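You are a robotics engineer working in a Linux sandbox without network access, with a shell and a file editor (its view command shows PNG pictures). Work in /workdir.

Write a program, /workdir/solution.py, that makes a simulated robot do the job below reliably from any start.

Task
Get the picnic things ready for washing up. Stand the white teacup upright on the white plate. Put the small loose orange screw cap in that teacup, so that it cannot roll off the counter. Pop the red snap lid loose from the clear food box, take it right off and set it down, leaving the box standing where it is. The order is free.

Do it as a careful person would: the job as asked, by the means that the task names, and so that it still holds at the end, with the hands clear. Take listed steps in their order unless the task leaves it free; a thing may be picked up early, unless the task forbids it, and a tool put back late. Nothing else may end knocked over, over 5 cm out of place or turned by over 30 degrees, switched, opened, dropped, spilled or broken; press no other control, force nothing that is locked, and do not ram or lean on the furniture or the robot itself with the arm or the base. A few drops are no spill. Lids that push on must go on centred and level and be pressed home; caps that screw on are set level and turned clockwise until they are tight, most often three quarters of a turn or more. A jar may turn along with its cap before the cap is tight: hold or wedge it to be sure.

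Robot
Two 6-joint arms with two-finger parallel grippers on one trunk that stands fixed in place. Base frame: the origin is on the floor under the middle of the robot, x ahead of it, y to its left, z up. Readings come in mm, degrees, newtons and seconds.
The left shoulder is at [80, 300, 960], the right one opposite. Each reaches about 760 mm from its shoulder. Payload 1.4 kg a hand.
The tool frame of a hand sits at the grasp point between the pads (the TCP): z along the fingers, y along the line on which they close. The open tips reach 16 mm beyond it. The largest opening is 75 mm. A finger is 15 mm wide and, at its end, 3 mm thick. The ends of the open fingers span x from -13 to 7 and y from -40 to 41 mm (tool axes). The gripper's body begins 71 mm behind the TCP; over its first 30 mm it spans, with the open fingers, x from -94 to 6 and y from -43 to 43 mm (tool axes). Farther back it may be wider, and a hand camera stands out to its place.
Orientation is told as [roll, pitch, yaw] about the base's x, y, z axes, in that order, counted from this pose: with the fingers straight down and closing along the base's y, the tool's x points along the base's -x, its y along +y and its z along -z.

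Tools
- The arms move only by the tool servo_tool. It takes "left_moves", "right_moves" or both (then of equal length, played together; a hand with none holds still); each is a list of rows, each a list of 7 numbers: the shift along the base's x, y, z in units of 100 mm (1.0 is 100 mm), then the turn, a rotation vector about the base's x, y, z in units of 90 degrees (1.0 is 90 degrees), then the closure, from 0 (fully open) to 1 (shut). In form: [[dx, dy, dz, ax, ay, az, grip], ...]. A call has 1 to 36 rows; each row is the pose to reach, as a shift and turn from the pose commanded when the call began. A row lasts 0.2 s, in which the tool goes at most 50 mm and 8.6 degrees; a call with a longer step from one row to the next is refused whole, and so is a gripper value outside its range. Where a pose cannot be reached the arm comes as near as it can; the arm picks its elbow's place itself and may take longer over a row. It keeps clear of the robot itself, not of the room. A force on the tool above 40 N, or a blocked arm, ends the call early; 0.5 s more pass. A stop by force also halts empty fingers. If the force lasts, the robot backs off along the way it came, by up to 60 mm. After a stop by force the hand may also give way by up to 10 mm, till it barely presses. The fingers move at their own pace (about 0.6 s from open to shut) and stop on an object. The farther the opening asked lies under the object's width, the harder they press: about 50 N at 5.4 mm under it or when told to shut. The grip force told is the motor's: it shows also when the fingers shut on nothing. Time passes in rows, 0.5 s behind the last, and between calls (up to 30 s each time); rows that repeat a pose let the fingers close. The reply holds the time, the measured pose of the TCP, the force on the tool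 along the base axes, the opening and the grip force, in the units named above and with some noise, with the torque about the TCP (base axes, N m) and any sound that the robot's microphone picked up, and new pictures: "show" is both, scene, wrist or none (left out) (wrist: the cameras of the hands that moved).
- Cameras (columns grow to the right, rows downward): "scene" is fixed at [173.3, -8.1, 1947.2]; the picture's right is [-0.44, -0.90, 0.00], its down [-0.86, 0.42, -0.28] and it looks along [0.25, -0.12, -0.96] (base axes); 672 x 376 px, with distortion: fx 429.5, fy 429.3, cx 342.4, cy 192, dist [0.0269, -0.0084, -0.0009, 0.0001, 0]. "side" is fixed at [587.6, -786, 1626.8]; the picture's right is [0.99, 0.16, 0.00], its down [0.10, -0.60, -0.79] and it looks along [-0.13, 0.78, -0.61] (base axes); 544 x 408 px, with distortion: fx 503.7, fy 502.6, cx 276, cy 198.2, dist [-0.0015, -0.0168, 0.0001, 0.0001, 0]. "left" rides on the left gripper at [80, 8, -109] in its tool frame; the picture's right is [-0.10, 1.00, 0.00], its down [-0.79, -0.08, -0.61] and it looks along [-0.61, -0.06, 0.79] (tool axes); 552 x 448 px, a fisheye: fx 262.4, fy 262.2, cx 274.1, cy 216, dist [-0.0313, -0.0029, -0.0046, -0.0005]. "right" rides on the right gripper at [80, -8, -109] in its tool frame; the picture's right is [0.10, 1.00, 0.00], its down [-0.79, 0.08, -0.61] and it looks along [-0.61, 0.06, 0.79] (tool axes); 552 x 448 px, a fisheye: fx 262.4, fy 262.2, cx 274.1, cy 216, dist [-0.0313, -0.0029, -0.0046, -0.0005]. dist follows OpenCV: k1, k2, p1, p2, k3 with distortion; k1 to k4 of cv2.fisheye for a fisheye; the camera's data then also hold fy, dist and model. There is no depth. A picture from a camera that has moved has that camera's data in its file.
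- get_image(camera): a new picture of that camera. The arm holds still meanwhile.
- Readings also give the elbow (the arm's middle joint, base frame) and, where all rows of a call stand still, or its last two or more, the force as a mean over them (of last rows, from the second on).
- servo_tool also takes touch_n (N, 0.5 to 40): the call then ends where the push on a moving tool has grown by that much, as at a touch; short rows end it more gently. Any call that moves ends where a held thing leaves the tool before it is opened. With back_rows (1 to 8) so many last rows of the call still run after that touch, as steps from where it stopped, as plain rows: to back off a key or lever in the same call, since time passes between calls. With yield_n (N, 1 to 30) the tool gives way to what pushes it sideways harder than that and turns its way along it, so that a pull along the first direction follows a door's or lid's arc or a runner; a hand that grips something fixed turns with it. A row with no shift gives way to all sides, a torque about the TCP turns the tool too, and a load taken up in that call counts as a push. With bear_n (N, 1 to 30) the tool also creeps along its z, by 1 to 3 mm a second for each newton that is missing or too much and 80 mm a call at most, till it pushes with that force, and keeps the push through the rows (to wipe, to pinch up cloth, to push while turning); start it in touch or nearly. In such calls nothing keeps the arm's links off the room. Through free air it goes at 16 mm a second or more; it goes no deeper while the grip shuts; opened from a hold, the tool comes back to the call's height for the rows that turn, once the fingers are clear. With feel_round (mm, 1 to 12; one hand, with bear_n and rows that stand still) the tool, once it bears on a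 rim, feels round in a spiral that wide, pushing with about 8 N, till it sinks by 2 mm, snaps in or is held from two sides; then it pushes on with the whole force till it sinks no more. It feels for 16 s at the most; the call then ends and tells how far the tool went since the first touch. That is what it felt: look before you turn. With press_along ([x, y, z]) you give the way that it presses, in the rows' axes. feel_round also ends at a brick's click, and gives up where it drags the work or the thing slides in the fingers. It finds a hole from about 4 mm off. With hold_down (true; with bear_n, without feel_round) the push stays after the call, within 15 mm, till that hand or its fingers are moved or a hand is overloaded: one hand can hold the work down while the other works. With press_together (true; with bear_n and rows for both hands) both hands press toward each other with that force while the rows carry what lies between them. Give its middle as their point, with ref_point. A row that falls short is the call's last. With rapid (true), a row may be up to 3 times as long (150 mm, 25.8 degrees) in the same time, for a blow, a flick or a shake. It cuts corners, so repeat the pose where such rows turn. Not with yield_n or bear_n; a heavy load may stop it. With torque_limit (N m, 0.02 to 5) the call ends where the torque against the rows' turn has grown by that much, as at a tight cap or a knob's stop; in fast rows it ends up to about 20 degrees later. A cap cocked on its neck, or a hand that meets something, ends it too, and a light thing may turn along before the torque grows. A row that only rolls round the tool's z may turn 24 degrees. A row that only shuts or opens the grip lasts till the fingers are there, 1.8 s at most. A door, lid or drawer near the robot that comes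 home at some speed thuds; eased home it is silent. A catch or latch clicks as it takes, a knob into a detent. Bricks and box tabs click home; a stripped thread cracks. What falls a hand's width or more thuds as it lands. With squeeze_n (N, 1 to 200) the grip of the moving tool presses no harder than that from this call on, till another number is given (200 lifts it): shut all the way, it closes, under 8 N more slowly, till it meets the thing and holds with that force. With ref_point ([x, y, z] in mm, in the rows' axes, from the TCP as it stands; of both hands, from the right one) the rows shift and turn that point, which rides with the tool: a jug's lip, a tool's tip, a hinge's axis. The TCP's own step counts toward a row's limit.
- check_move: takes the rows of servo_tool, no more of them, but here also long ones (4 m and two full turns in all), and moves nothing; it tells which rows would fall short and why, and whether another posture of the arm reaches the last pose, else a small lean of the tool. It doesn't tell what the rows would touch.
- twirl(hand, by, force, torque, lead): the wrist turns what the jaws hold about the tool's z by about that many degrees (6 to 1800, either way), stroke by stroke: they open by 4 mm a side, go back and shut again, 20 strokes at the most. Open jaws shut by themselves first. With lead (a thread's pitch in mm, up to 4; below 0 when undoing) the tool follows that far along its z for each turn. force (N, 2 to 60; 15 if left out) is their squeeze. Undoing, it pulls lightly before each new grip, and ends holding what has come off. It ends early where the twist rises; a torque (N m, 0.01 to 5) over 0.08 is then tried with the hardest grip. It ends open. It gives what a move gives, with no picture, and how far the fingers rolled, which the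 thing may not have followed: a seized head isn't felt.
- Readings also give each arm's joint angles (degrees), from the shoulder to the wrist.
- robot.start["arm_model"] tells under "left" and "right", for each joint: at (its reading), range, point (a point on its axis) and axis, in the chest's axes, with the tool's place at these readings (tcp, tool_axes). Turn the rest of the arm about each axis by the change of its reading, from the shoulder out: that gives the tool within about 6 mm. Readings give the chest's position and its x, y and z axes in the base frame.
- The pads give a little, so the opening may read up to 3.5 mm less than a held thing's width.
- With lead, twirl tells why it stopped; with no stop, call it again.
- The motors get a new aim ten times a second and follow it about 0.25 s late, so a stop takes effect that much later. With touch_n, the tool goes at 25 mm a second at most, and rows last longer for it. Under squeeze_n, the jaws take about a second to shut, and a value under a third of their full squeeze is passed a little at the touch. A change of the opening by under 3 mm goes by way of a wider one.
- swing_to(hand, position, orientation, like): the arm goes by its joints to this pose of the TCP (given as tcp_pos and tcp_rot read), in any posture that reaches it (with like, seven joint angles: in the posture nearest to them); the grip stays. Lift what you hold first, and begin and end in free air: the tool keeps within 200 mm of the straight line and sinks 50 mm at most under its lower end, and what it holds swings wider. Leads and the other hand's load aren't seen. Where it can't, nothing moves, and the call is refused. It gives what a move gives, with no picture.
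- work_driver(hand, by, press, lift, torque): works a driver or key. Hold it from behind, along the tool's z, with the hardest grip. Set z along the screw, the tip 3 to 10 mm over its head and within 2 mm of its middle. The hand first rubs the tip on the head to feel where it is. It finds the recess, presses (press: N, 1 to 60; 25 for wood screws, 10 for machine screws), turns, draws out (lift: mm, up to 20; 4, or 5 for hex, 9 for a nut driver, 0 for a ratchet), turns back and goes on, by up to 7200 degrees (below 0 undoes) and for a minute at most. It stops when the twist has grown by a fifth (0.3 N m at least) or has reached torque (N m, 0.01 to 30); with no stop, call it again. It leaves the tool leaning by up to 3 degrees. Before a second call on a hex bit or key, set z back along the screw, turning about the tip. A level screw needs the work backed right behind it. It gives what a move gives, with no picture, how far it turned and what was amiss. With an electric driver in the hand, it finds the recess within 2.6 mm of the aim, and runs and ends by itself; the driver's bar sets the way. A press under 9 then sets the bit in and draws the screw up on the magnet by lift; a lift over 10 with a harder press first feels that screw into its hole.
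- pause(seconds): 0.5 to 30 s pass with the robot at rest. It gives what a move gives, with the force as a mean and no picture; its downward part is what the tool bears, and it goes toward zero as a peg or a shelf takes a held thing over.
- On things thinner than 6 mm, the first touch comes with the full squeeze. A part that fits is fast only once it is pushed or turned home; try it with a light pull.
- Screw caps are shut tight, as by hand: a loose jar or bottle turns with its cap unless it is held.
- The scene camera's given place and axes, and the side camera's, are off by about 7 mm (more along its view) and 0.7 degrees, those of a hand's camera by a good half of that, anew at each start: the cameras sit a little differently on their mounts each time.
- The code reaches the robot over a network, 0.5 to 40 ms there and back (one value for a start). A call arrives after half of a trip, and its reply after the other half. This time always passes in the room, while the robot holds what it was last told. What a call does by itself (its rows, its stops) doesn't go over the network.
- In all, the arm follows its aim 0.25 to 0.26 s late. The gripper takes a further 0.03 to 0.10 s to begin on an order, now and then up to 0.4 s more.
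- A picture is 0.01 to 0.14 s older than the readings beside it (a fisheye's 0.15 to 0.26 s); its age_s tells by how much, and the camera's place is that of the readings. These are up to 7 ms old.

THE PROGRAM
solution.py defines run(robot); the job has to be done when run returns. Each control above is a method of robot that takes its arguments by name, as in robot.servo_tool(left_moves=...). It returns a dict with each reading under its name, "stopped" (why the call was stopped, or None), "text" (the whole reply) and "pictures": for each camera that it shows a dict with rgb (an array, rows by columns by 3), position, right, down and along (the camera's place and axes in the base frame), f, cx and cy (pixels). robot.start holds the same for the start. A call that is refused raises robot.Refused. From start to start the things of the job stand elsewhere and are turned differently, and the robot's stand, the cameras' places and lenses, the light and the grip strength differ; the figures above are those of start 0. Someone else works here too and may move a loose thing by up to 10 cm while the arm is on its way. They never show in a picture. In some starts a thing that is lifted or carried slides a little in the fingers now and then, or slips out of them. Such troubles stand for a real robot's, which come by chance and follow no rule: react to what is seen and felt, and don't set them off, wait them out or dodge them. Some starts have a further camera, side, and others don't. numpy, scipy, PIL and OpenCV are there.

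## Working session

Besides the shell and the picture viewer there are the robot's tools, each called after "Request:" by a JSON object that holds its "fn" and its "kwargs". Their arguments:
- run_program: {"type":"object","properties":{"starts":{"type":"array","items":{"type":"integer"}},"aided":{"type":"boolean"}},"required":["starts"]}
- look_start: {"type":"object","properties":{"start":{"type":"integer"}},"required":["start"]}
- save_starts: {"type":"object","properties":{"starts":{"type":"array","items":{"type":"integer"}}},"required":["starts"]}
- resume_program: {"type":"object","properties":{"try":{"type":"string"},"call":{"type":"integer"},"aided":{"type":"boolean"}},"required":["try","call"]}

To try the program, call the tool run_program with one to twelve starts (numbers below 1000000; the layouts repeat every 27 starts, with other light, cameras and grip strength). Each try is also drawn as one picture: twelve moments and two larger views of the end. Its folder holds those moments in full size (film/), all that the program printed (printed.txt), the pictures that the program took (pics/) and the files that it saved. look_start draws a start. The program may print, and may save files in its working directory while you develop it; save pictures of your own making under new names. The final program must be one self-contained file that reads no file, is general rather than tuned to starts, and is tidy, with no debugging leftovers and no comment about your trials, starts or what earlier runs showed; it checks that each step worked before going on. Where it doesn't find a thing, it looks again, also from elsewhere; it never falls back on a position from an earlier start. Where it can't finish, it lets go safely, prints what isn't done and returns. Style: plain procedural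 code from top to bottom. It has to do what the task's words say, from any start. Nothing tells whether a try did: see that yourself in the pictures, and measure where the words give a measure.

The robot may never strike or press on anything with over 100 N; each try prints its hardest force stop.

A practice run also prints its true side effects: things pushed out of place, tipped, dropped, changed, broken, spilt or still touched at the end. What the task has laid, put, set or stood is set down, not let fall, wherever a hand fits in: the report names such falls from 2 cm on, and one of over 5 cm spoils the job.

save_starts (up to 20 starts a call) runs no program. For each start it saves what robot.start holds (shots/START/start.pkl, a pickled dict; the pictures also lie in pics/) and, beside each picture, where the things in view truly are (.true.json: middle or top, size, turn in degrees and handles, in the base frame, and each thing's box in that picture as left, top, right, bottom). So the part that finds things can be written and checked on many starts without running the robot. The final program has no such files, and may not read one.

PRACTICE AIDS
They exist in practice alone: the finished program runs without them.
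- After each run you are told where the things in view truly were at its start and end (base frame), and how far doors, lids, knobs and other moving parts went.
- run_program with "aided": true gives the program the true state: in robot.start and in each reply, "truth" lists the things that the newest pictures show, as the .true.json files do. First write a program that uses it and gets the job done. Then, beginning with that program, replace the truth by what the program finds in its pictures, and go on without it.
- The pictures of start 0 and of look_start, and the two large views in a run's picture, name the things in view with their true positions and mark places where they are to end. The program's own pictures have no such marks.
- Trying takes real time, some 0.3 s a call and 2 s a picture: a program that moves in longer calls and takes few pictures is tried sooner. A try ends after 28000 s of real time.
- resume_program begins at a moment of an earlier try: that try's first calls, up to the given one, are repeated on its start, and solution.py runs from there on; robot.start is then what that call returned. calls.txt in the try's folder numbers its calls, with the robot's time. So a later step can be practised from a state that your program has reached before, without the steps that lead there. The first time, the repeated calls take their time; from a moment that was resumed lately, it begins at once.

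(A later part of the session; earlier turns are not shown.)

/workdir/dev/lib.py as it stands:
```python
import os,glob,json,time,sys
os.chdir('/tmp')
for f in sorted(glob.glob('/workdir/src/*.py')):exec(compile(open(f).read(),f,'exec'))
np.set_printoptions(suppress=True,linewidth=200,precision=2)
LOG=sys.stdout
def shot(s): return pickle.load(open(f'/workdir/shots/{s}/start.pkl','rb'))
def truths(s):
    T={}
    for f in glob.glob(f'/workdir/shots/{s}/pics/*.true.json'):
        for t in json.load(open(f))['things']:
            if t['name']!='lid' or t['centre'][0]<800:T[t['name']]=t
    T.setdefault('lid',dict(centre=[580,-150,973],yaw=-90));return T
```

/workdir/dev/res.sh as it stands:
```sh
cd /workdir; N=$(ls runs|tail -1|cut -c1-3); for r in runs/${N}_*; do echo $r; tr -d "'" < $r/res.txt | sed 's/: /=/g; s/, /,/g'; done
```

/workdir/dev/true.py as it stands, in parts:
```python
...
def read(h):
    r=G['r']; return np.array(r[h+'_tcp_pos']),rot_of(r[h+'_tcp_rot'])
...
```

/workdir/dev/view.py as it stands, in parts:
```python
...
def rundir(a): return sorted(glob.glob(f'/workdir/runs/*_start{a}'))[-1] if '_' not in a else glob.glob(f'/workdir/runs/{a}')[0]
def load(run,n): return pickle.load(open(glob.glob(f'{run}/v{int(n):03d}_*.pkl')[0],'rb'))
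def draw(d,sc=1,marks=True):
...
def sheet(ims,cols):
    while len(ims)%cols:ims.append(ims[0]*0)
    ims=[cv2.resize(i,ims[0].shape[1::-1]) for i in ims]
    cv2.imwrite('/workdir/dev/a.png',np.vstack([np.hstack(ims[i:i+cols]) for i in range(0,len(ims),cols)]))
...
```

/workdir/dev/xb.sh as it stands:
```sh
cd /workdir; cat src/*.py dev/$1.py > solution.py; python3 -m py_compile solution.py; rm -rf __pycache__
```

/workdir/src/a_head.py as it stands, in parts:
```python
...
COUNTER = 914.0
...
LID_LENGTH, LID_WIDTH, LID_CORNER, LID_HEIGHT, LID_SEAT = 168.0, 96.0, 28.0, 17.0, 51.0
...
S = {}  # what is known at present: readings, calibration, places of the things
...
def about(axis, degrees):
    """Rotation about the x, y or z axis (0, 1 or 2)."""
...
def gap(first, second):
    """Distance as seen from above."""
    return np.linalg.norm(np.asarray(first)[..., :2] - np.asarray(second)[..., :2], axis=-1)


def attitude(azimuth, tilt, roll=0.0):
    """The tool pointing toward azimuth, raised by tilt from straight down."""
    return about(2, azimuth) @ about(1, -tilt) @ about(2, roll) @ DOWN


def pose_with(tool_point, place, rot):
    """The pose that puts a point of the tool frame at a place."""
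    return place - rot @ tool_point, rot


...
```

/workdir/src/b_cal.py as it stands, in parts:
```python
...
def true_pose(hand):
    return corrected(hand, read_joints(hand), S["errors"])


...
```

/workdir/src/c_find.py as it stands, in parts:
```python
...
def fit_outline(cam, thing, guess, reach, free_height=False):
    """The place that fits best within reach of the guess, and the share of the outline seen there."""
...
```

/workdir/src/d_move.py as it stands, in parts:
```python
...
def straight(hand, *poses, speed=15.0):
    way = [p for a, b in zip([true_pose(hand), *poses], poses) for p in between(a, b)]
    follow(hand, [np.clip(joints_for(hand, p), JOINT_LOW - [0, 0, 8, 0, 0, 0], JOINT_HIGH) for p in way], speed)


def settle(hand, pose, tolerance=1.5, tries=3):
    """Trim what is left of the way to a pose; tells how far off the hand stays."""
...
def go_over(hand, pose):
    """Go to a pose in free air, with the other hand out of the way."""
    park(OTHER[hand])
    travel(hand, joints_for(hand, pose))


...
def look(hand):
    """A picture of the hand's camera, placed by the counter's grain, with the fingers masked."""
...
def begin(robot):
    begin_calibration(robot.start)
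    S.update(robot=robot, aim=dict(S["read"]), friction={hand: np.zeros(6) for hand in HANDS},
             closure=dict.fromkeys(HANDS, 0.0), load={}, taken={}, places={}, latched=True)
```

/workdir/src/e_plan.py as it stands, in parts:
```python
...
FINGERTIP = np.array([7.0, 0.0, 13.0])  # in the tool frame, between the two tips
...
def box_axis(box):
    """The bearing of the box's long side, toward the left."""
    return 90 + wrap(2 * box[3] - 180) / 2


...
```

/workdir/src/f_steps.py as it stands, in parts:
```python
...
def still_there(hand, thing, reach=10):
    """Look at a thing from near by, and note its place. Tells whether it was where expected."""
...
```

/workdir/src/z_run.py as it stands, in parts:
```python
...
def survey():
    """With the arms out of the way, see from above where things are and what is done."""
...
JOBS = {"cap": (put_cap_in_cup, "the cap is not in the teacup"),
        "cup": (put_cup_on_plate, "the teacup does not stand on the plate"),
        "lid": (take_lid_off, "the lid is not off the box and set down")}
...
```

```bash
cd /workdir; cat > dev/t29.py <<'E'
exec(open('/workdir/dev/view.py').read().split("if __name__")[0])
ims=[]
for r,n,c in (('029*_start2',12,(470,260)),('029*_start1',22,(300,300)),('029*_start1',24,(270,300))):
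    im=draw(load(rundir(r),n),1,False); im=np.pad(im,((150,150),(150,150),(0,0)))
    h=80 if n==12 else 135
    ims.append(cv2.resize(im[150+c[1]-h:150+c[1]+h,150+c[0]-h:150+c[0]+h],(640,640),interpolation=cv2.INTER_CUBIC))
sheet(ims,3)
E
python3 dev/t29.py
```

```text
(no output)
```

View /workdir/dev/a.png

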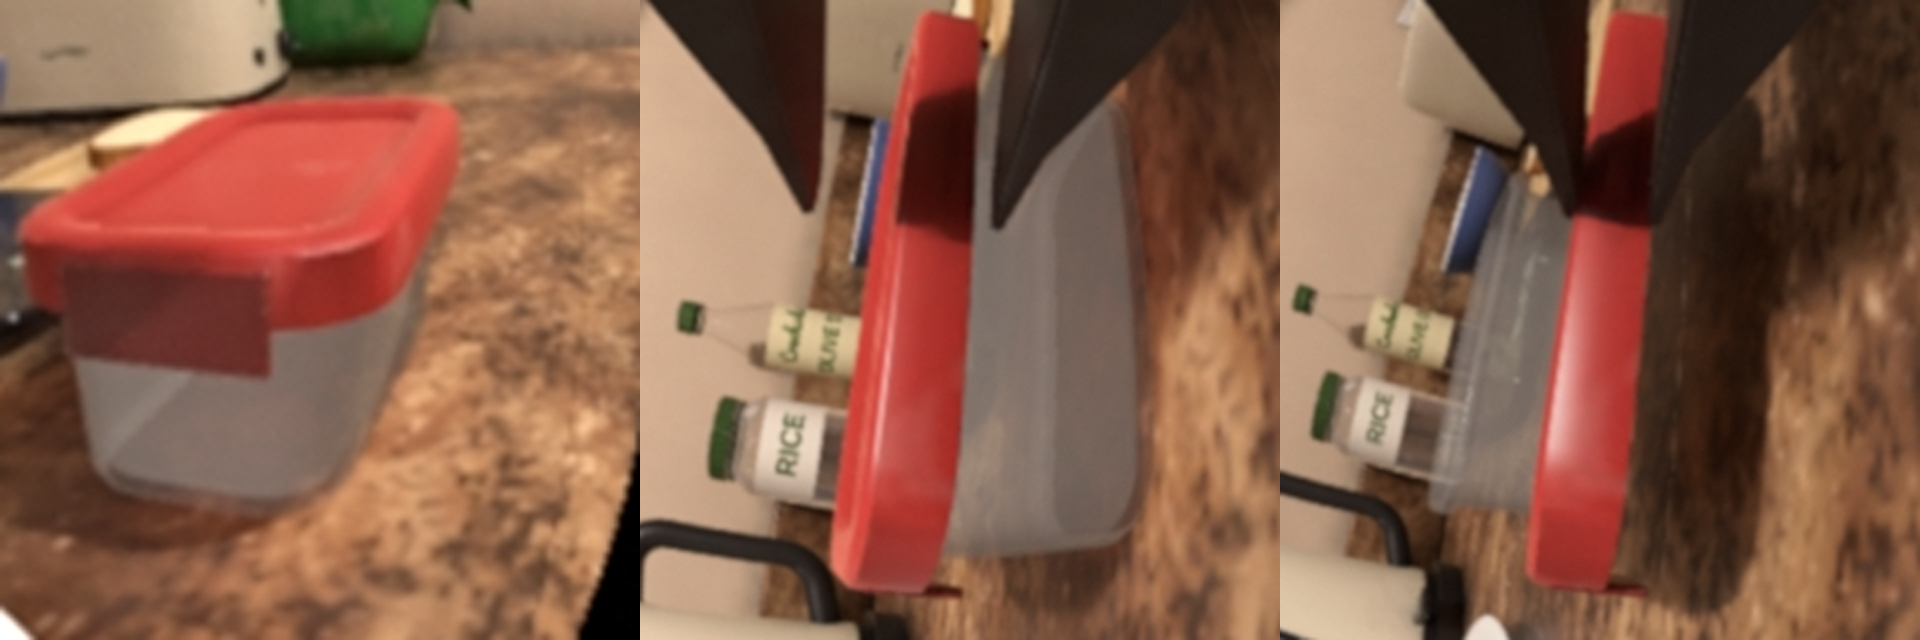

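```bash
cd /workdir; cat > dev/x3.py <<'E'
def keep(cam,name):return cam
def lidfit(hand):
    cam=look(hand); b=S["places"]["box"]
    p,sh=fit_outline(cam,"lid",b+[0,0,LID_SEAT,0],12)
    p2,sh=fit_outline(cam,"lid",p,4,True)
    p[3]=box_axis(p); S["places"]["box"]=p-[0,0,LID_SEAT,0]
    return p,p2,sh
def run(robot):
    begin(robot)
    S.update(done=dict.fromkeys(JOBS, False), lid_lifted=False, cup_passed=False)
    survey(); hand="right"; S["focus"]="box lid"; S["closure"][hand]=1
    def at(x,y,z,az=58):
        b=S["places"]["box"];R=about(2,box_axis(b)-90)
        return pose_with(FINGERTIP,b[:3]+R@[x,y,z],attitude(box_axis(b)-90+az,36,180))
    go_over(hand,at(-45,-110,90)); still_there(hand,"box",15); straight(hand,at(-50,-105,58)); lidfit(hand)
    out=[]
    for z,w,L,r,angs in ((58,48.5,84.5,28,(0,12,25,35,45,55,65,78,90)),(14,36,72,22,(0,15,30,45,60,75,90)),(36,39,75,24,(0,30,45,60,90))):
        for a in angs:
            n=-np.array([np.cos(np.radians(a)),np.sin(np.radians(a))]);c=np.array([-(w-r),-(L-r)])
            if a==0:c[1]+=15
            if a==90:c[0]+=10
            if a==angs[0]: straight(hand,at(-62,-100,true_pose(hand)[0][2]-COUNTER-6),at(-62,-85,z))
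            p=at(*(c+(r+12)*n),z); straight(hand,p,speed=10)
            for depth in (1,4,7,10):
                b0=S["places"]["box"].copy()
                p=at(*(c+(r+2-depth)*n),z); straight(hand,p,speed=3); settle(hand,p,1,1)
                pl,p2,sh=lidfit(hand)
                if gap(pl,b0)>1.5 or abs(box_axis(pl)-box_axis(b0))>1.2:break
            P,Rr=true_pose(hand);R=about(2,box_axis(pl)-90)
            tip=(P+Rr@FINGERTIP-pl[:3]+[0,0,LID_SEAT])@R
            out.append((z,a,(P-pl[:3]+[0,0,LID_SEAT])@R,R.T@Rr))
            print(z,a,tip.round(1).tolist(),depth,(pl-b0)[:2].round(1).tolist(),"dz",round(p2[2]-pl[2],1),round(sh,2),file=open("res.txt","a"))
            straight(hand,at(*(c+(r+12)*n),z),speed=10)
            pickle.dump(out,open("probe.pkl","wb"))
E
sh dev/xb.sh x3
```

```text
(no output)
```

Request:
{"fn": "run_program", "kwargs": {"starts": [7], "aided": true}}

```text
start 7: the program ran to its end; ended at 406 s after 273 calls; force stops 0; side effects: none; picture: runs/040_start7/film.png
truly, at the start (base frame, mm): teacup middle [520.0, 261.0, 945.0], turned 80.0 degrees; side plate middle [497.0, 22.0, 924.0], turned 67.0 degrees; orange bottle cap middle [458.0, -195.0, 922.0], turned -107.0 degrees; food box middle [580.0, -250.0, 944.0], turned -90.0 degrees; blue snack bag middle [482.0, 606.0, 940.0], turned 166.0 degrees; lid middle [580.0, -250.0, 973.0], turned -90.0 degrees; towel drawer middle [629.0, 399.0, 783.0], slid to -0.0 (shut 0.0, open 450.0)
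truly, at the end (base frame, mm): teacup middle [520.0, 261.0, 945.0], turned 80.0 degrees; side plate middle [497.0, 22.0, 924.0], turned 67.0 degrees; orange bottle cap middle [458.0, -195.0, 922.0], turned -107.0 degrees; food box middle [605.0, -225.0, 944.0], turned -72.0 degrees; lid middle [605.0, -225.0, 973.0], turned -72.0 degrees; kitchen scale tare button middle [694.0, -375.0, 933.0], slid to -0.0 (shut 0.0, open 2.0); kitchen scale middle [780.0, -320.0, 923.0], turned -90.0 degrees; slice of bread middle [719.0, -520.0, 933.0]; bread board middle [720.0, -520.0, 920.0], turned -90.0 degrees; blue snack bag middle [482.0, 606.0, 940.0], turned 166.0 degrees; kettle switch middle [783.0, -88.0, 952.0], turned to 0.0 degrees (shut 0.0, open 14.0); egg middle [920.0, -500.0, 943.0], turned -90.0 degrees; jar of rice middle [965.0, -250.0, 993.0], turned -90.0 degrees; cereal bowl middle [920.0, -500.0, 948.0], turned -90.0 degrees; kettle middle [880.0, -63.0, 1028.0], turned -90.0 degrees; oil bottle middle [975.0, -360.0, 1023.0], turned -90.0 degrees
truly, parts that move: towel drawer slides from 0 (shut) to 450 (open) mm: -0 at the start, -0 to -0 on the way, -0 at the end; kitchen scale tare button slides from 0 (shut) to 2 (open) mm: -0 at the start, -0 to -0 on the way, -0 at the end; kettle switch turns from 0 (shut) to 14 (open) degrees: 0 at the start, 0 to 0 on the way, 0 at the end; toaster cancel button slides from 0 (shut) to 2 (open) mm: -0 at the start, -0 to -0 on the way, -0 at the end; toaster browning dial turns from 0 (shut) to 250 (open) degrees: 100 at the start, 100 to 100 on the way, 100 at the end; plate drawer slides from 0 (shut) to 450 (open) mm: 0 at the start, 0 to 0 on the way, 0 at the end
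```

```bash
cd /workdir; sh dev/res.sh
```

```text
runs/040_start7
58 0 [-51.3,-38.2,58.6] 1 [2.1,-1.4] dz 2.1 1.0
58 12 [-42.0,-61.7,57.1] 10 [1.3,1.2] dz 2.5 1.02
58 25 [-39.0,-65.2,56.0] 10 [-0.1,0.1] dz 2.6 0.98
58 35 [-36.4,-68.3,58.6] 10 [-0.0,-0.1] dz 2.0 0.96
58 45 [-33.7,-71.1,57.4] 10 [-0.1,0.2] dz 2.0 0.96
58 55 [-31.4,-72.9,56.0] 10 [-0.1,0.3] dz 2.4 1.0
58 65 [-29.3,-74.7,59.1] 10 [0.3,0.3] dz 2.1 0.96
58 78 [-27.6,-76.4,55.7] 10 [1.0,1.7] dz 2.0 0.96
58 90 [-10.4,-84.9,56.8] 4 [-0.1,1.6] dz 3.3 0.98
14 0 [-39.0,-34.1,16.0] 1 [2.7,0.1] dz 1.8 0.96
14 15 [-35.8,-53.6,12.2] 7 [2.2,1.9] dz 0.8 0.98
14 30 [-30.1,-58.1,14.6] 10 [1.6,1.9] dz 2.0 1.0
14 45 [-25.9,-62.2,14.8] 10 [1.9,2.3] dz 1.7 0.89
14 60 [-24.6,-63.6,14.3] 10 [1.8,3.1] dz 1.5 0.89
14 75 [-12.3,-73.2,8.8] 10 [-0.1,0.1] dz 2.2 0.93
14 90 [-12.5,-72.6,8.5] 10 [-0.3,0.5] dz 1.5 0.91
36 0 [-45.1,-33.2,32.5] 1 [5.5,2.2] dz 1.5 0.96
36 30 [-24.1,-64.6,12.7] 10 [1.0,1.8] dz 1.4 0.89
36 45 [-27.5,-61.4,10.2] 10 [0.5,0.5] dz 1.5 0.87
36 60 [-27.0,-60.6,8.7] 10 [-0.2,-0.5] dz 1.4 0.89
36 90 [-29.8,-57.5,8.5] 7 [0.9,1.7] dz 1.1 0.89
```

```bash
cd /workdir; wc -l src/*.py; cat src/a_head.py
```

```text
  170 src/a_head.py
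  216 src/b_cal.py
  213 src/c_find.py
  230 src/d_move.py
  177 src/e_plan.py
  386 src/f_steps.py
   87 src/z_run.py
 1479 total
"""Picnic things: cap into the teacup, teacup onto the plate, snap lid off the food box.

Units are mm and degrees, in the base frame. A pose is a pair (TCP, rotation matrix).
"""
import pickle  # DEV
import re

import cv2
import numpy as np
from scipy.optimize import least_squares
from scipy.spatial.transform import Rotation

HANDS = ("left", "right")
OTHER = {"left": "right", "right": "left"}
UP = np.array([0.0, 0.0, 1.0])
DOWN = np.diag([-1.0, 1.0, -1.0])

# The counter and the sizes of the things.
COUNTER = 914.0
FRONT_EDGE = 370.0
BACK_ROW = 715.0
PLATE_RADIUS, PLATE_HEIGHT, PLATE_FLOOR = 99.5, 20.0, 9.0
CUP_RADIUS, CUP_HEIGHT, CUP_FLOOR, CUP_TAPER = 43.0, 62.0, 8.0, 8.0
CUP_PROFILE = np.array([[18, 0], [19, 4], [29, 12], [36, 23], [40, 38], [43, 62.0]])
CAP_RADIUS, CAP_HEIGHT = 13.5, 16.0
LID_LENGTH, LID_WIDTH, LID_CORNER, LID_HEIGHT, LID_SEAT = 168.0, 96.0, 28.0, 17.0, 51.0
LID_FLAPS = 4.0  # how high the flaps at its corners keep the lid over the counter
LEAST_HOLD = {"cap": 11.0, "cup": 2.0, "box": 61.0, "lid": 11.0}  # openings under which a grip has failed

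# The arms: links, limits and friction of yaw, shoulder, elbow, wrist, swing and roll.
ARM_BASE = {"left": np.array([60.0, 300.0, 960.0]), "right": np.array([60.0, -300.0, 960.0])}
SHOULDER_OFFSET, ELBOW_BEND = 20.0, 13.78
LINKS = np.array([264.0, 252.3, 74.0])
WRIST_TO_TCP = np.array([44.3, 0.0, 166.2])
JOINT_LOW = np.array([-120.0, -88.0, 28.0, -88.0, 2.0, -118.0])
JOINT_HIGH = np.array([120.0, 118.0, 175.0, 88.0, 178.0, 118.0])
FRICTION = np.array([0.2, 0.55, 0.45, 0.4, 0.3, 0.3])
FULL_OPENING = 75.0
FINGER_OUTLINE = np.array([
    [8.3, 23.2, -62.7], [8.3, 22.1, -54.7], [8.3, 6.8, -17.7], [8.3, 3.2, -0.7], [8.3, 1.9, 9.9],
    [6.8, 0, 13.1], [-1.2, 0, 13.8], [-14.4, 0, 2.3], [-25.5, 0, -14.7], [-39.4, 0, -35.7]])

S = {}  # what is known at present: readings, calibration, places of the things
LOG = open("log.txt", "w", buffering=1)  # DEV
def log(*a): print(*[np.round(x, 1).tolist() if isinstance(x, (np.ndarray, float)) else x for x in a], file=LOG)  # DEV


# ---------------------------------------------------------------- geometry and kinematics

def about(axis, degrees):
    """Rotation about the x, y or z axis (0, 1 or 2)."""
    c, s = np.cos(np.radians(degrees)), np.sin(np.radians(degrees))
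    i, j = (axis + 1) % 3, (axis + 2) % 3
    rot = np.eye(3)
    rot[i, i], rot[i, j], rot[j, i], rot[j, j] = c, -s, s, c
    return rot


def turn(vector):
    return Rotation.from_rotvec(np.radians(vector)).as_matrix()


def turn_between(first, second):
    return np.degrees(Rotation.from_matrix(second @ first.T).as_rotvec())


def heading(degrees):
    return about(2, degrees)[:, 0]


def bearing(vector):
    return np.degrees(np.arctan2(vector[1], vector[0]))


def wrap(degrees):
    return (degrees + 180) % 360 - 180


def gap(first, second):
    """Distance as seen from above."""
    return np.linalg.norm(np.asarray(first)[..., :2] - np.asarray(second)[..., :2], axis=-1)


def attitude(azimuth, tilt, roll=0.0):
    """The tool pointing toward azimuth, raised by tilt from straight down."""
    return about(2, azimuth) @ about(1, -tilt) @ about(2, roll) @ DOWN


def pose_with(tool_point, place, rot):
    """The pose that puts a point of the tool frame at a place."""
    return place - rot @ tool_point, rot


def shifted(pose, shift):
    return pose[0] + shift, pose[1]


def forward(hand, q):
    pitch = q[1] + q[2] + q[3]
    slopes = np.radians([q[1], q[1] + q[2] - ELBOW_BEND, pitch])
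    wrist = [SHOULDER_OFFSET + LINKS @ np.sin(slopes), 0, LINKS @ np.cos(slopes)]
    plane = about(2, q[0])
    rot = plane @ about(1, pitch - 180) @ about(0, q[4] - 90) @ about(2, q[5]) @ DOWN
    return ARM_BASE[hand] + plane @ wrist + rot @ WRIST_TO_TCP, rot


def inverse(hand, pose):
    """Joint angles of a pose; out of reach, the elbow comes out straight."""
    wrist = pose[0] - pose[1] @ WRIST_TO_TCP - ARM_BASE[hand]
    yaw = bearing(wrist)
    m = about(2, -yaw) @ pose[1] @ DOWN
    pitch = np.arctan2(m[0, 2], m[2, 2]) + np.pi
    out = np.hypot(wrist[0], wrist[1]) - SHOULDER_OFFSET - LINKS[2] * np.sin(pitch)
    rise = wrist[2] - LINKS[2] * np.cos(pitch)
    upper, fore = LINKS[:2]
    bend = np.arccos(np.clip((out**2 + rise**2 - upper**2 - fore**2) / (2 * upper * fore), -1, 1))
    shoulder = np.arctan2(out, rise) - np.arctan2(fore * np.sin(bend), upper + fore * np.cos(bend))
    angles = [shoulder, bend, pitch - shoulder - bend,
              np.arccos(np.clip(m[1, 2], -1, 1)), np.arctan2(m[1, 0], m[1, 1])]
    return np.r_[yaw, np.degrees(angles) + [0, ELBOW_BEND, -ELBOW_BEND, 0, 0]]


# ---------------------------------------------------------------- cameras

def axes(cam):
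    return np.array([cam["right"], cam["down"], cam["along"]], float)


def placed(cam, position, frame):
    return {**cam, "position": position, "right": frame[0], "down": frame[1], "along": frame[2]}


def project(cam, points):
    v = (points - np.asarray(cam["position"])) @ axes(cam).T
    k = cam["dist"]
    if cam.get("model") == "fisheye":
        r = np.hypot(v[..., 0], v[..., 1]) + 1e-9
        t = np.arctan2(r, v[..., 2])
        u = np.minimum(t, 1.3)**2
        s = t * (1 + u * (k[0] + u * (k[1] + u * (k[2] + u * k[3])))) / r
        x, y = v[..., 0] * s, v[..., 1] * s
    else:
        a, b = v[..., 0] / v[..., 2], v[..., 1] / v[..., 2]
        u = a * a + b * b
        s = 1 + u * (k[0] + u * (k[1] + u * k[4]))
        x = a * s + 2 * k[2] * a * b + k[3] * (u + 2 * a * a)
        y = b * s + 2 * k[3] * a * b + k[2] * (u + 2 * b * b)
    return np.stack([cam["cx"] + cam["f"] * x, cam["cy"] + cam["fy"] * y], -1)


def in_view(cam, pixels):
    height, width = cam["rgb"].shape[:2]
    x, y = pixels[..., 0], pixels[..., 1]
    seen = (x > 1) & (x < width - 2) & (y > 1) & (y < height - 2)
    if cam.get("model") == "fisheye":
        seen &= np.hypot(x - cam["cx"], y - cam["cy"]) < cam["f"]
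    return seen


def sample(image, pixels):
    return cv2.remap(image, pixels.astype(np.float32), None, cv2.INTER_LINEAR)


def top_view(cam, image, z, xs, ys):
    """The image laid onto the level plane at z (rows along x), and where it is in view."""
    x, y = np.meshgrid(xs, ys, indexing="ij")
    pixels = project(cam, np.dstack([x, y, np.full(x.shape, z)]))
    return sample(image, pixels), in_view(cam, pixels)
```

```bash
cd /workdir; cat src/d_move.py
```

```text
# ---------------------------------------------------------------- room around the hand

def line(*corners, spacing=6.0):
    corners = np.array(corners, float)
    return np.vstack([np.linspace(a, b, int(np.linalg.norm(b - a) / spacing) + 2)
                      for a, b in zip(corners[:-1], corners[1:])])


def block(xs, ys, zs):
    return np.stack(np.meshgrid(xs, ys, zs), -1).reshape(-1, 3).astype(float)


FINGER = np.vstack([
    line([8, 0, 12], [8, 0, -58]), line([8, 2, 12], [8, 7, -18], [8, 23, -58]),
    line([0, 0, 14], [-14, 0, 2], [-39, 0, -36], [-88, 0, -58]),
    line([0, 2, 14], [-14, 3, 2], [-25, 6, -15], [-39, 13, -36], [-88, 23, -58], [8, 23, -58])])
BODY = np.vstack([
    block(np.linspace(-94, 6, 5), np.linspace(-52, 52, 5), [-68, -100]),
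    block([62, 98], [-24, 0, 24], [-95, -128]), block([25, 45], [-15, 15], [-105]),
    block([-84, -44, -4], [-38, 0, 38], [-135, -170, -205])])


def finger_points(width, side):
    return (FINGER + [0, width / 2, 0]) * [1, side, 1]


def hand_points(pose, width, load=()):
    points = np.vstack([finger_points(width, 1), finger_points(width, -1), BODY, np.reshape(load, (-1, 3))])
    return points @ pose[1].T + pose[0]


def room_to(thing, place, points):
    """Distance of each point from a thing; the cup is hollow."""
    x, y, z = ((points - place[:3]) @ about(2, place[3])).T
    r = np.hypot(x, y)
    if thing == "cup":
        wall = line([0, CUP_FLOOR - 2], *(CUP_PROFILE[2:] - [1.5, 1]), spacing=3)
        body = np.hypot(r[:, None] - wall[:, 0], z[:, None] - wall[:, 1]).min(1) - 1.5
        return np.minimum(body, np.hypot(np.maximum(np.hypot(x - 54, z - 43) - 11, 0), y) - 5 + 99 * (r < 40))
    if thing == "plate":
        return np.maximum(r - PLATE_RADIUS, z - np.interp(r, [55, 95], [PLATE_FLOOR, PLATE_HEIGHT]))
    if thing == "cap":
        return np.maximum(r - CAP_RADIUS, z - CAP_HEIGHT)
    beside = np.max([abs(x) - LID_LENGTH / 2, abs(y) - LID_WIDTH / 2, (abs(x) + abs(y) - 115) * 0.707], 0)
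    return np.maximum(beside, z - LID_HEIGHT - (LID_SEAT if thing == "box" else 0))


def room(points, ignore=()):
    """The least distance of the points from the things and from the row of things at the back."""
    least = np.maximum(BACK_ROW + 10 - points[:, 0], points[:, 2] - COUNTER - 250).min()
    for thing, place in S["places"].items():
        if thing not in ignore:
            least = min(least, room_to(thing, place, points).min())
    return least


def headroom(points):
    """The least height of the points over the counter."""
    return np.maximum(points[:, 2] - COUNTER, FRONT_EDGE - points[:, 0]).min()


def freedom(hand, *poses):
    """How many degrees the joints stay from their limits at these poses."""
    q = np.array([joints_for(hand, pose) for pose in poses])
    return np.minimum(q - JOINT_LOW, JOINT_HIGH - q).min()


def azimuth_to(hand, place):
    return bearing(place[:3] - ARM_BASE[hand])


# ---------------------------------------------------------------- moving and looking

PARKED = {"left": np.array([42.0, 2, 91, 82, 90, 0]), "right": np.array([-42.0, 2, 91, 82, 90, 0])}


def send(hand, aims, **options):
    """Command these poses, a row each. Tells whether the call ran through."""
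    for first in range(0, len(aims), 20):
        place, rot = S["aim"][hand]
        part = aims[first:first + 20]
        rows = [[*((p - place) / 100), *(turn_between(rot, r) / 90), S["closure"][hand]] for p, r in part]
        reply = S["robot"].servo_tool(**{hand + "_moves": np.array(rows).tolist()}, **options)
        note(reply)
        S["aim"][hand] = part[-1]
        for sound in re.findall("pop|snap", str(reply.get("heard"))):
            S["latched"] = sound == "snap"
        extra = [l for l in reply["text"].split("\n") if not l.startswith(("left", "right", "t:", "chest"))]  # DEV
        log("     ", hand[0], "t", reply["t"], true_pose(hand)[0], "open", opening(hand), "F", reply[hand + "_contact_force"], reply["stopped"] or "", " | ".join(extra)[:300])  # DEV
        if reply["stopped"] or "out of reach" in reply["text"]:
            S["aim"][hand] = S["read"][hand]
            return False
    return True


def follow(hand, path, speed=44.0, trim=False):
    """Move through these joint readings, at speed mm a row at most, leading by the joints' friction."""
    start, aim = read_joints(hand), inverse(hand, S["aim"][hand])
    side = S["friction"][hand]
    lead = aim - start - side
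    if not trim:
        most = 1.6 if hand in S["load"] else 0.25
        lead = np.clip(lead, -most, most)
    aims = [aim]
    for a, b in zip([start, *path], path):
        side = np.where(abs(b - a) > 0.06, FRICTION * np.sign(b - a), side)
        aims += list(np.linspace(a, b, 12)[1:] + lead + side)
    poses = [forward(hand, q) for q in aims]
    effort = np.cumsum([0] + [max(np.linalg.norm(b[0] - a[0]) / speed, np.linalg.norm(turn_between(a[1], b[1])) / 7.6)
                              + 1e-6 for a, b in zip(poses, poses[1:])])
    marks = effort[-1] * (1 - np.cos(np.linspace(0, np.pi, int(effort[-1] * np.pi / 2) + 2)[1:])) / 2
    rows = np.stack([np.interp(np.r_[marks, marks[-1]], effort, q) for q in np.transpose(aims)], 1)
    ran = send(hand, [forward(hand, q) for q in rows])
    print(hand, *np.round(np.r_[start, aim, path[-1], aims[-1], read_joints(hand), side, lead], 3), int(trim), int(hand in S["load"]), speed, file=open("joints.txt", "a"))  # DEV
    S["friction"][hand] = np.clip(aims[-1] - read_joints(hand) - lead, -FRICTION, FRICTION) * ran
    if not ran:
        raise RuntimeError(f"the {hand} arm was stopped: {S['reply']['stopped'] or 'out of reach'}")


def between(first, second, spacing=20.0):
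    """Poses on the straight way from one to the other, without the first."""
    change = turn_between(first[1], second[1])
    count = int(max(np.linalg.norm(second[0] - first[0]) / spacing, np.linalg.norm(change) / 8)) + 1
    return [(first[0] + s * (second[0] - first[0]), turn(s * change) @ first[1]) for s in np.linspace(0, 1, count + 1)[1:]]


def straight(hand, *poses, speed=15.0):
    way = [p for a, b in zip([true_pose(hand), *poses], poses) for p in between(a, b)]
    follow(hand, [np.clip(joints_for(hand, p), JOINT_LOW - [0, 0, 8, 0, 0, 0], JOINT_HIGH) for p in way], speed)


def settle(hand, pose, tolerance=1.5, tries=3):
    """Trim what is left of the way to a pose; tells how far off the hand stays."""
    for left in range(tries, -1, -1):
        place, rot = true_pose(hand)
        miss = np.linalg.norm(pose[0] - place)
        if left == 0 or miss < tolerance and np.linalg.norm(turn_between(rot, pose[1])) < 2:
            log("    settled", miss, "after", tries - left)  # DEV
            return miss
        follow(hand, [np.clip(joints_for(hand, pose), JOINT_LOW - [0, 0, 8, 0, 0, 0], JOINT_HIGH)], 15, trim=True)


def travel(hand, goal):
    """Go to these joint readings through free air, by way of a higher level where needed."""
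    start, best = read_joints(hand), None
    width, load = max(opening(hand), FULL_OPENING * (1 - S["closure"][hand])), S["load"].get(hand, ())
    for lift in (0, 4, 8, 13, 20):
        rise = np.array([0, lift, 0, 0, 0, 0])
        path = [start - rise, goal - rise, goal] if lift else [goal]
        poses = [corrected(hand, q, S["errors"]) for a, b in zip([start, *path], path)
                 for q in np.linspace(a, b, int(abs(b - a).max() / 3) + 2)]
        clouds = [hand_points(pose, width, load) for pose in poses]
        free = np.array([min(room(c), headroom(c)) for c in clouds])
        need = [free[end] + 0.15 * np.array([np.linalg.norm(p[0] - poses[end][0]) for p in poses]) - 3 for end in (0, -1)]
        spare = (free - np.minimum(np.minimum(*need), 28)).min()
        if best is None or spare > best[0]:
            best = spare, path
        if spare >= 0:
            break
    log("   travel", hand, "lift", lift, "spare", best[0], "to", goal)  # DEV
    follow(hand, best[1])


def set_fingers(hand, width, **options):
    S["closure"][hand] = 1 - width / FULL_OPENING
    send(hand, [S["aim"][hand]] * (7 if width == 0 else 3), **options)


def keep_hold(hand, points):
    """From now on these points ride with the hand."""
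    place, rot = S["taken"][hand] = true_pose(hand)
    S["load"][hand] = (points - place) @ rot


def let_go(hand, width):
    set_fingers(hand, width)
    S["load"].pop(hand, None)


def park(hand):
    if abs(read_joints(hand) - PARKED[hand]).max() > 8:
        travel(hand, PARKED[hand])


def go_over(hand, pose):
    """Go to a pose in free air, with the other hand out of the way."""
    park(OTHER[hand])
    travel(hand, joints_for(hand, pose))


def picture(camera):
    reply = S["robot"].get_image(camera=camera)
    S["truth"] = reply.get("truth") or S.get("truth")  # DEV
    return reply["pictures"][camera]


def keep(cam, name):  # DEV
    S["shots"] = S.get("shots", 0) + 1  # DEV
    pickle.dump({"cam": cam, "places": S["places"], "truth": S.get("truth"), "pose": {h: true_pose(h) for h in HANDS}, "load": S["load"]}, open(f"v{S['shots']:03d}_{name}.pkl", "wb"))  # DEV
    log("    picture", S["shots"], name)  # DEV
    return cam  # DEV
# DEV
# DEV
def look_from_above():
    cam = scene_camera(picture("scene"), S["errors"])
    keep(cam, "scene")  # DEV
    return cam


def look(hand):
    """A picture of the hand's camera, placed by the counter's grain, with the fingers masked."""
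    cam = picture(hand)
    calibrate(hand, cam)
    cam = hand_camera(hand, cam, S["errors"])
    place, rot = true_pose(hand)
    cam["fingers"] = np.zeros(cam["rgb"].shape[:2], np.uint8)
    for side in (1, -1):
        pixels = project(cam, finger_points(opening(hand), side) @ rot.T + place)
        cv2.fillConvexPoly(cam["fingers"], cv2.convexHull(np.round(pixels).astype(np.int32)), 255)
    cam["fingers"] = cv2.dilate(cam["fingers"], np.ones((5, 5)))
    keep(cam, hand)  # DEV
    return cam


def begin(robot):
    begin_calibration(robot.start)
    S.update(robot=robot, aim=dict(S["read"]), friction={hand: np.zeros(6) for hand in HANDS},
             closure=dict.fromkeys(HANDS, 0.0), load={}, taken={}, places={}, latched=True)
```

```bash
cd /workdir; cat src/e_plan.py
```

```text
# ---------------------------------------------------------------- choosing the grips

CAP_GRIP = np.array([2.0, 0.0, 8.0])  # in the tool frame; held 10 mm over the cap's foot
CAP_OPEN, CUP_OPEN = 46.0, 32.0
CUP_LIFT = 38.0


def plan_cap_grip(hand, place):
    """The best way to take or set the cap at a place: cost, pose above, pose of the grip, opening."""
    plans = []
    for tilt in range(15, 50, 4):
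        for skew in range(-60, 61, 12):
            grip = pose_with(CAP_GRIP, place[:3] + 10 * UP, attitude(azimuth_to(hand, place) + skew, tilt))
            above = shifted(grip, 40 * UP - 15 * grip[1][:, 2])
            free = freedom(hand, grip, above)
            for width in (CAP_OPEN, 37.0) if free > 2 else ():
                clouds = [hand_points(pose, width) for pose in between(above, grip, 28)]
                clear = min(room(cloud, ["cap"]) for cloud in clouds)
                if clear > 1:
                    cost = tilt + abs(skew) / 4 + 2 * max(0, 8 - free) + 3 * max(0, 12 - clear) + (CAP_OPEN - width)
                    plans.append((cost, above, grip, width))
    return min(plans, key=lambda plan: plan[0], default=None)


def plan_cap_release(hand, cup, load):
    """The deepest way into the cup: how far the cap is left over its floor, pose above, pose within."""
    plans, middle = [], load.mean(0)
    for tilt in range(10, 61, 5):
        rot = attitude(azimuth_to(hand, cup), tilt)
        ahead = heading(azimuth_to(hand, cup))
        way_out = UP - np.tan(np.radians(max(tilt - 18, 0))) * ahead
        for height in range(2, 40, 2):
            spot = cup[:3] + (CUP_FLOOR + CAP_HEIGHT / 2 + height) * UP
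            poses = [pose_with(middle, spot + beyond * ahead, rot) for beyond in range(-6, 22, 3)]
            rooms = [room_to("cup", cup, hand_points(pose, 2 * CAP_RADIUS + 3, load)).min() for pose in poses]
            if max(rooms) > 3.5:
                within = poses[np.argmax(rooms)]
                above = shifted(within, (CUP_HEIGHT - CUP_FLOOR - height + 18) * way_out)
                if freedom(hand, within, above) > 2 and room(hand_points(within, 35), ["cup", "cap"]) > 5:
                    plans.append((max(height, 8) - max(rooms) + tilt / 10, height, above, within))
                    if height >= 8:
                        break
    return min(plans, key=lambda plan: plan[0])[1:] if plans else None


def cup_grip(cup, azimuth, tilt, side):
    """A pinch of the cup's wall, on its left or right as seen along the fingers."""
    ahead = heading(azimuth)
    spot = cup[:3] + (CUP_HEIGHT - 10) * UP + side * (CUP_RADIUS - 2.7) * heading(azimuth + 90)
    rot = turn(-side * CUP_TAPER * ahead) @ attitude(azimuth, tilt)
    return pose_with(np.array([0, 0, 3.0]), spot + 0.28 * (tilt - 27) * ahead, rot)


def cup_grip_cost(hand, cup, azimuth, tilt, side, lift):
    pose = cup_grip(cup, azimuth, tilt, side)
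    free = freedom(hand, pose, shifted(pose, lift * UP))
    if free < 2:
        return np.inf
    cloud = hand_points(pose, CUP_OPEN)
    clear = min(room(cloud, ["cup", "cap"]), headroom(cloud))
    skew = abs(azimuth - azimuth_to(hand, cup))
    return skew / 6 + 2 * max(0, 8 - free) + 2 * max(0, 12 - clear) if clear > 3 else np.inf


def plan_cup_setting(hand, goal, tilt, side):
    """Cost, azimuth and place for setting the cup down; it swings a little outward in the pinch."""
    plans = []
    for short in (8, 16):
        place = goal - short * np.r_[heading(azimuth_to(hand, goal)), 0]
        for azimuth in azimuth_to(hand, goal) + np.arange(-24, 25, 8):
            plans.append((short - 8 + cup_grip_cost(hand, place, azimuth, tilt, side, 40), azimuth, place))
    return min(plans, key=lambda plan: plan[0])


def plan_cup_move(cup, goal):
    """Cost, hand, azimuth, tilt and side of the best grip for taking the cup to the goal."""
    plans = [(np.inf,)]
    for hand in HANDS:
        for tilt in range(20, 66, 3):
            for side in (1, -1) if tilt < min(plans)[0] else ():
                cost = tilt + plan_cup_setting(hand, goal, tilt, side)[0]
                for azimuth in azimuth_to(hand, cup) + np.arange(-40, 41, 10) if cost < np.inf else ():
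                    if abs(wrap(azimuth + 90 * side - cup[3])) > 65:
                        plans.append((cost + cup_grip_cost(hand, cup, azimuth, tilt, side, 50), hand, azimuth, tilt, side))
    return min(plans)


def free_spots(radius, ignore):
    """Places at the front of the counter where it is bare for this far around."""
    xs, ys = np.arange(FRONT_EDGE, BACK_ROW, 5.0), np.arange(-600, 500, 5.0)
    cam = S["overview"]
    view, seen = top_view(cam, cv2.GaussianBlur(cam["rgb"].astype(np.float32), (0, 0), 2), COUNTER, xs, ys)
    warmth = np.log((view[..., 0] + 5) / (view[..., 2] + 5))
    bare = seen & (warmth > 0.4 * np.median(warmth[seen]))
    cells = block(xs, ys, [COUNTER]).reshape(len(ys), len(xs), 3).swapaxes(0, 1)
    for thing, place in S["places"].items():
        if thing in ignore:
            bare |= gap(cells, place) < 2 * CUP_RADIUS
    for thing, place in S["places"].items():
        if thing not in ignore:
            bare &= room_to(thing, place, cells.reshape(-1, 3)).reshape(bare.shape) > (20 if thing == "cup" else 0)
    bare[[0, -1]] = False
    wide = 5 * cv2.distanceTransform(bare.astype(np.uint8), cv2.DIST_L2, 5) > radius
    return [np.r_[cell, 0] for cell in cells[::2, ::2][wide[::2, ::2]]]


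def meeting_spots(thing, radius):
    """Free places of the counter, the easiest for both hands first."""
    spots = sorted(free_spots(radius, [thing]), key=lambda spot: max(gap(spot, ARM_BASE[hand]) for hand in HANDS))
    if not spots:
        raise RuntimeError(f"no free place to pass the {thing} from hand to hand")
    return spots


FINGERTIP = np.array([7.0, 0.0, 13.0])  # in the tool frame, between the two tips
LID_PINCH = np.array([3.0, 0.0, 13.5])
LID_OPEN, RIM_RISE, BOX_SKEW = 50.0, 10.5, 22.5
PINCH_DEPTH, PINCH_TILT, SETTING_TILT, LID_LIFT = 45.9, 82.0, 68.0, 26.0


def box_axis(box):
    """The bearing of the box's long side, toward the left."""
    return 90 + wrap(2 * box[3] - 180) / 2


def box_grip(box, skew, lean, tilt=36.0):
    """A slanting grip round the foot of the box's right end, the fingers' edges under the lid's rim."""
    axis = box_axis(box)
    spot = box[:3] - 46.5 * heading(axis) - 6 * heading(axis - 90) + (11 + 0.4 * lean) * UP
    return pose_with(FINGERTIP, spot, turn(-lean * heading(axis - skew)) @ attitude(axis - skew, tilt, 180))


def box_approach(box):
    """The poses that lead to that grip. Skew and lean are as good as the wrist's range allows."""
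    def cost(option):
        free = freedom("right", box_grip(box, *option), box_grip(box, *option, 24))
        return abs(option[0] - BOX_SKEW) + 0.8 * option[1] + 4 * max(0, 6 - free)
    skew, lean = min(((BOX_SKEW + more, lean) for more in range(-6, 10) for lean in range(7)), key=cost)
    ahead, way = heading(box_axis(box) - skew), []
    for back, height, more in ((62, 80, 24), (45, 15, 8), (25, 0, 3), (8, 0, 0), (0, 0, 0)):
        poses = [shifted(box_grip(box, skew + s, lean), height * UP - back * ahead) for s in np.linspace(0, more, 7)]
        way.append(max(poses, key=lambda pose: min(freedom("right", pose), 6)))
    log("  way", skew, lean, cost((skew, lean)))  # DEV
    return way


def lid_pinch(lid, depth, tilt=PINCH_TILT):
    """A pinch in the middle of the lid's near side, the tips this far from the lid's middle.

    The hand is held high: the lower finger lifts the rim to the upper one, which so cannot press it home.
    """
    ahead = box_axis(lid) - 90
    return pose_with(LID_PINCH, lid[:3] + (LID_HEIGHT / 2 + RIM_RISE) * UP - depth * heading(ahead), attitude(ahead, tilt, -90))


def lid_setting(spot):
    """The lid's far edge touches first, as the hand has to slant down to keep clear of the counter."""
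    return lid_pinch(spot + [0, 0, LID_FLAPS, 0], PINCH_DEPTH, SETTING_TILT)


def plan_lid_setting(box):
    """The nearest free place for the lid in front of the box."""
    ahead, plans = heading(box_axis(box) - 90), []
    for spot in free_spots(LID_WIDTH / 2 + 6, []):
        spot[3] = box[3]
        if (box - spot)[:3] @ ahead > LID_WIDTH + 10 and gap(spot, box) < 330:
            down = lid_setting(spot)
            free = freedom("right", down, shifted(down, -25 * ahead))
            lying = at_place(shape_of("lid")[:48], spot)
            clear = min(room(lying), room(hand_points(down, LID_OPEN)), lying[:, 0].min() - FRONT_EDGE - 12)
            if free > 2 and clear > 8:
                plans.append((gap(spot, box) + 6 * max(0, 20 - clear) + 5 * max(0, 8 - free), spot))
    if not plans:
        raise RuntimeError("no free place for the lid")
    return min(plans, key=lambda plan: plan[0])[1]
```

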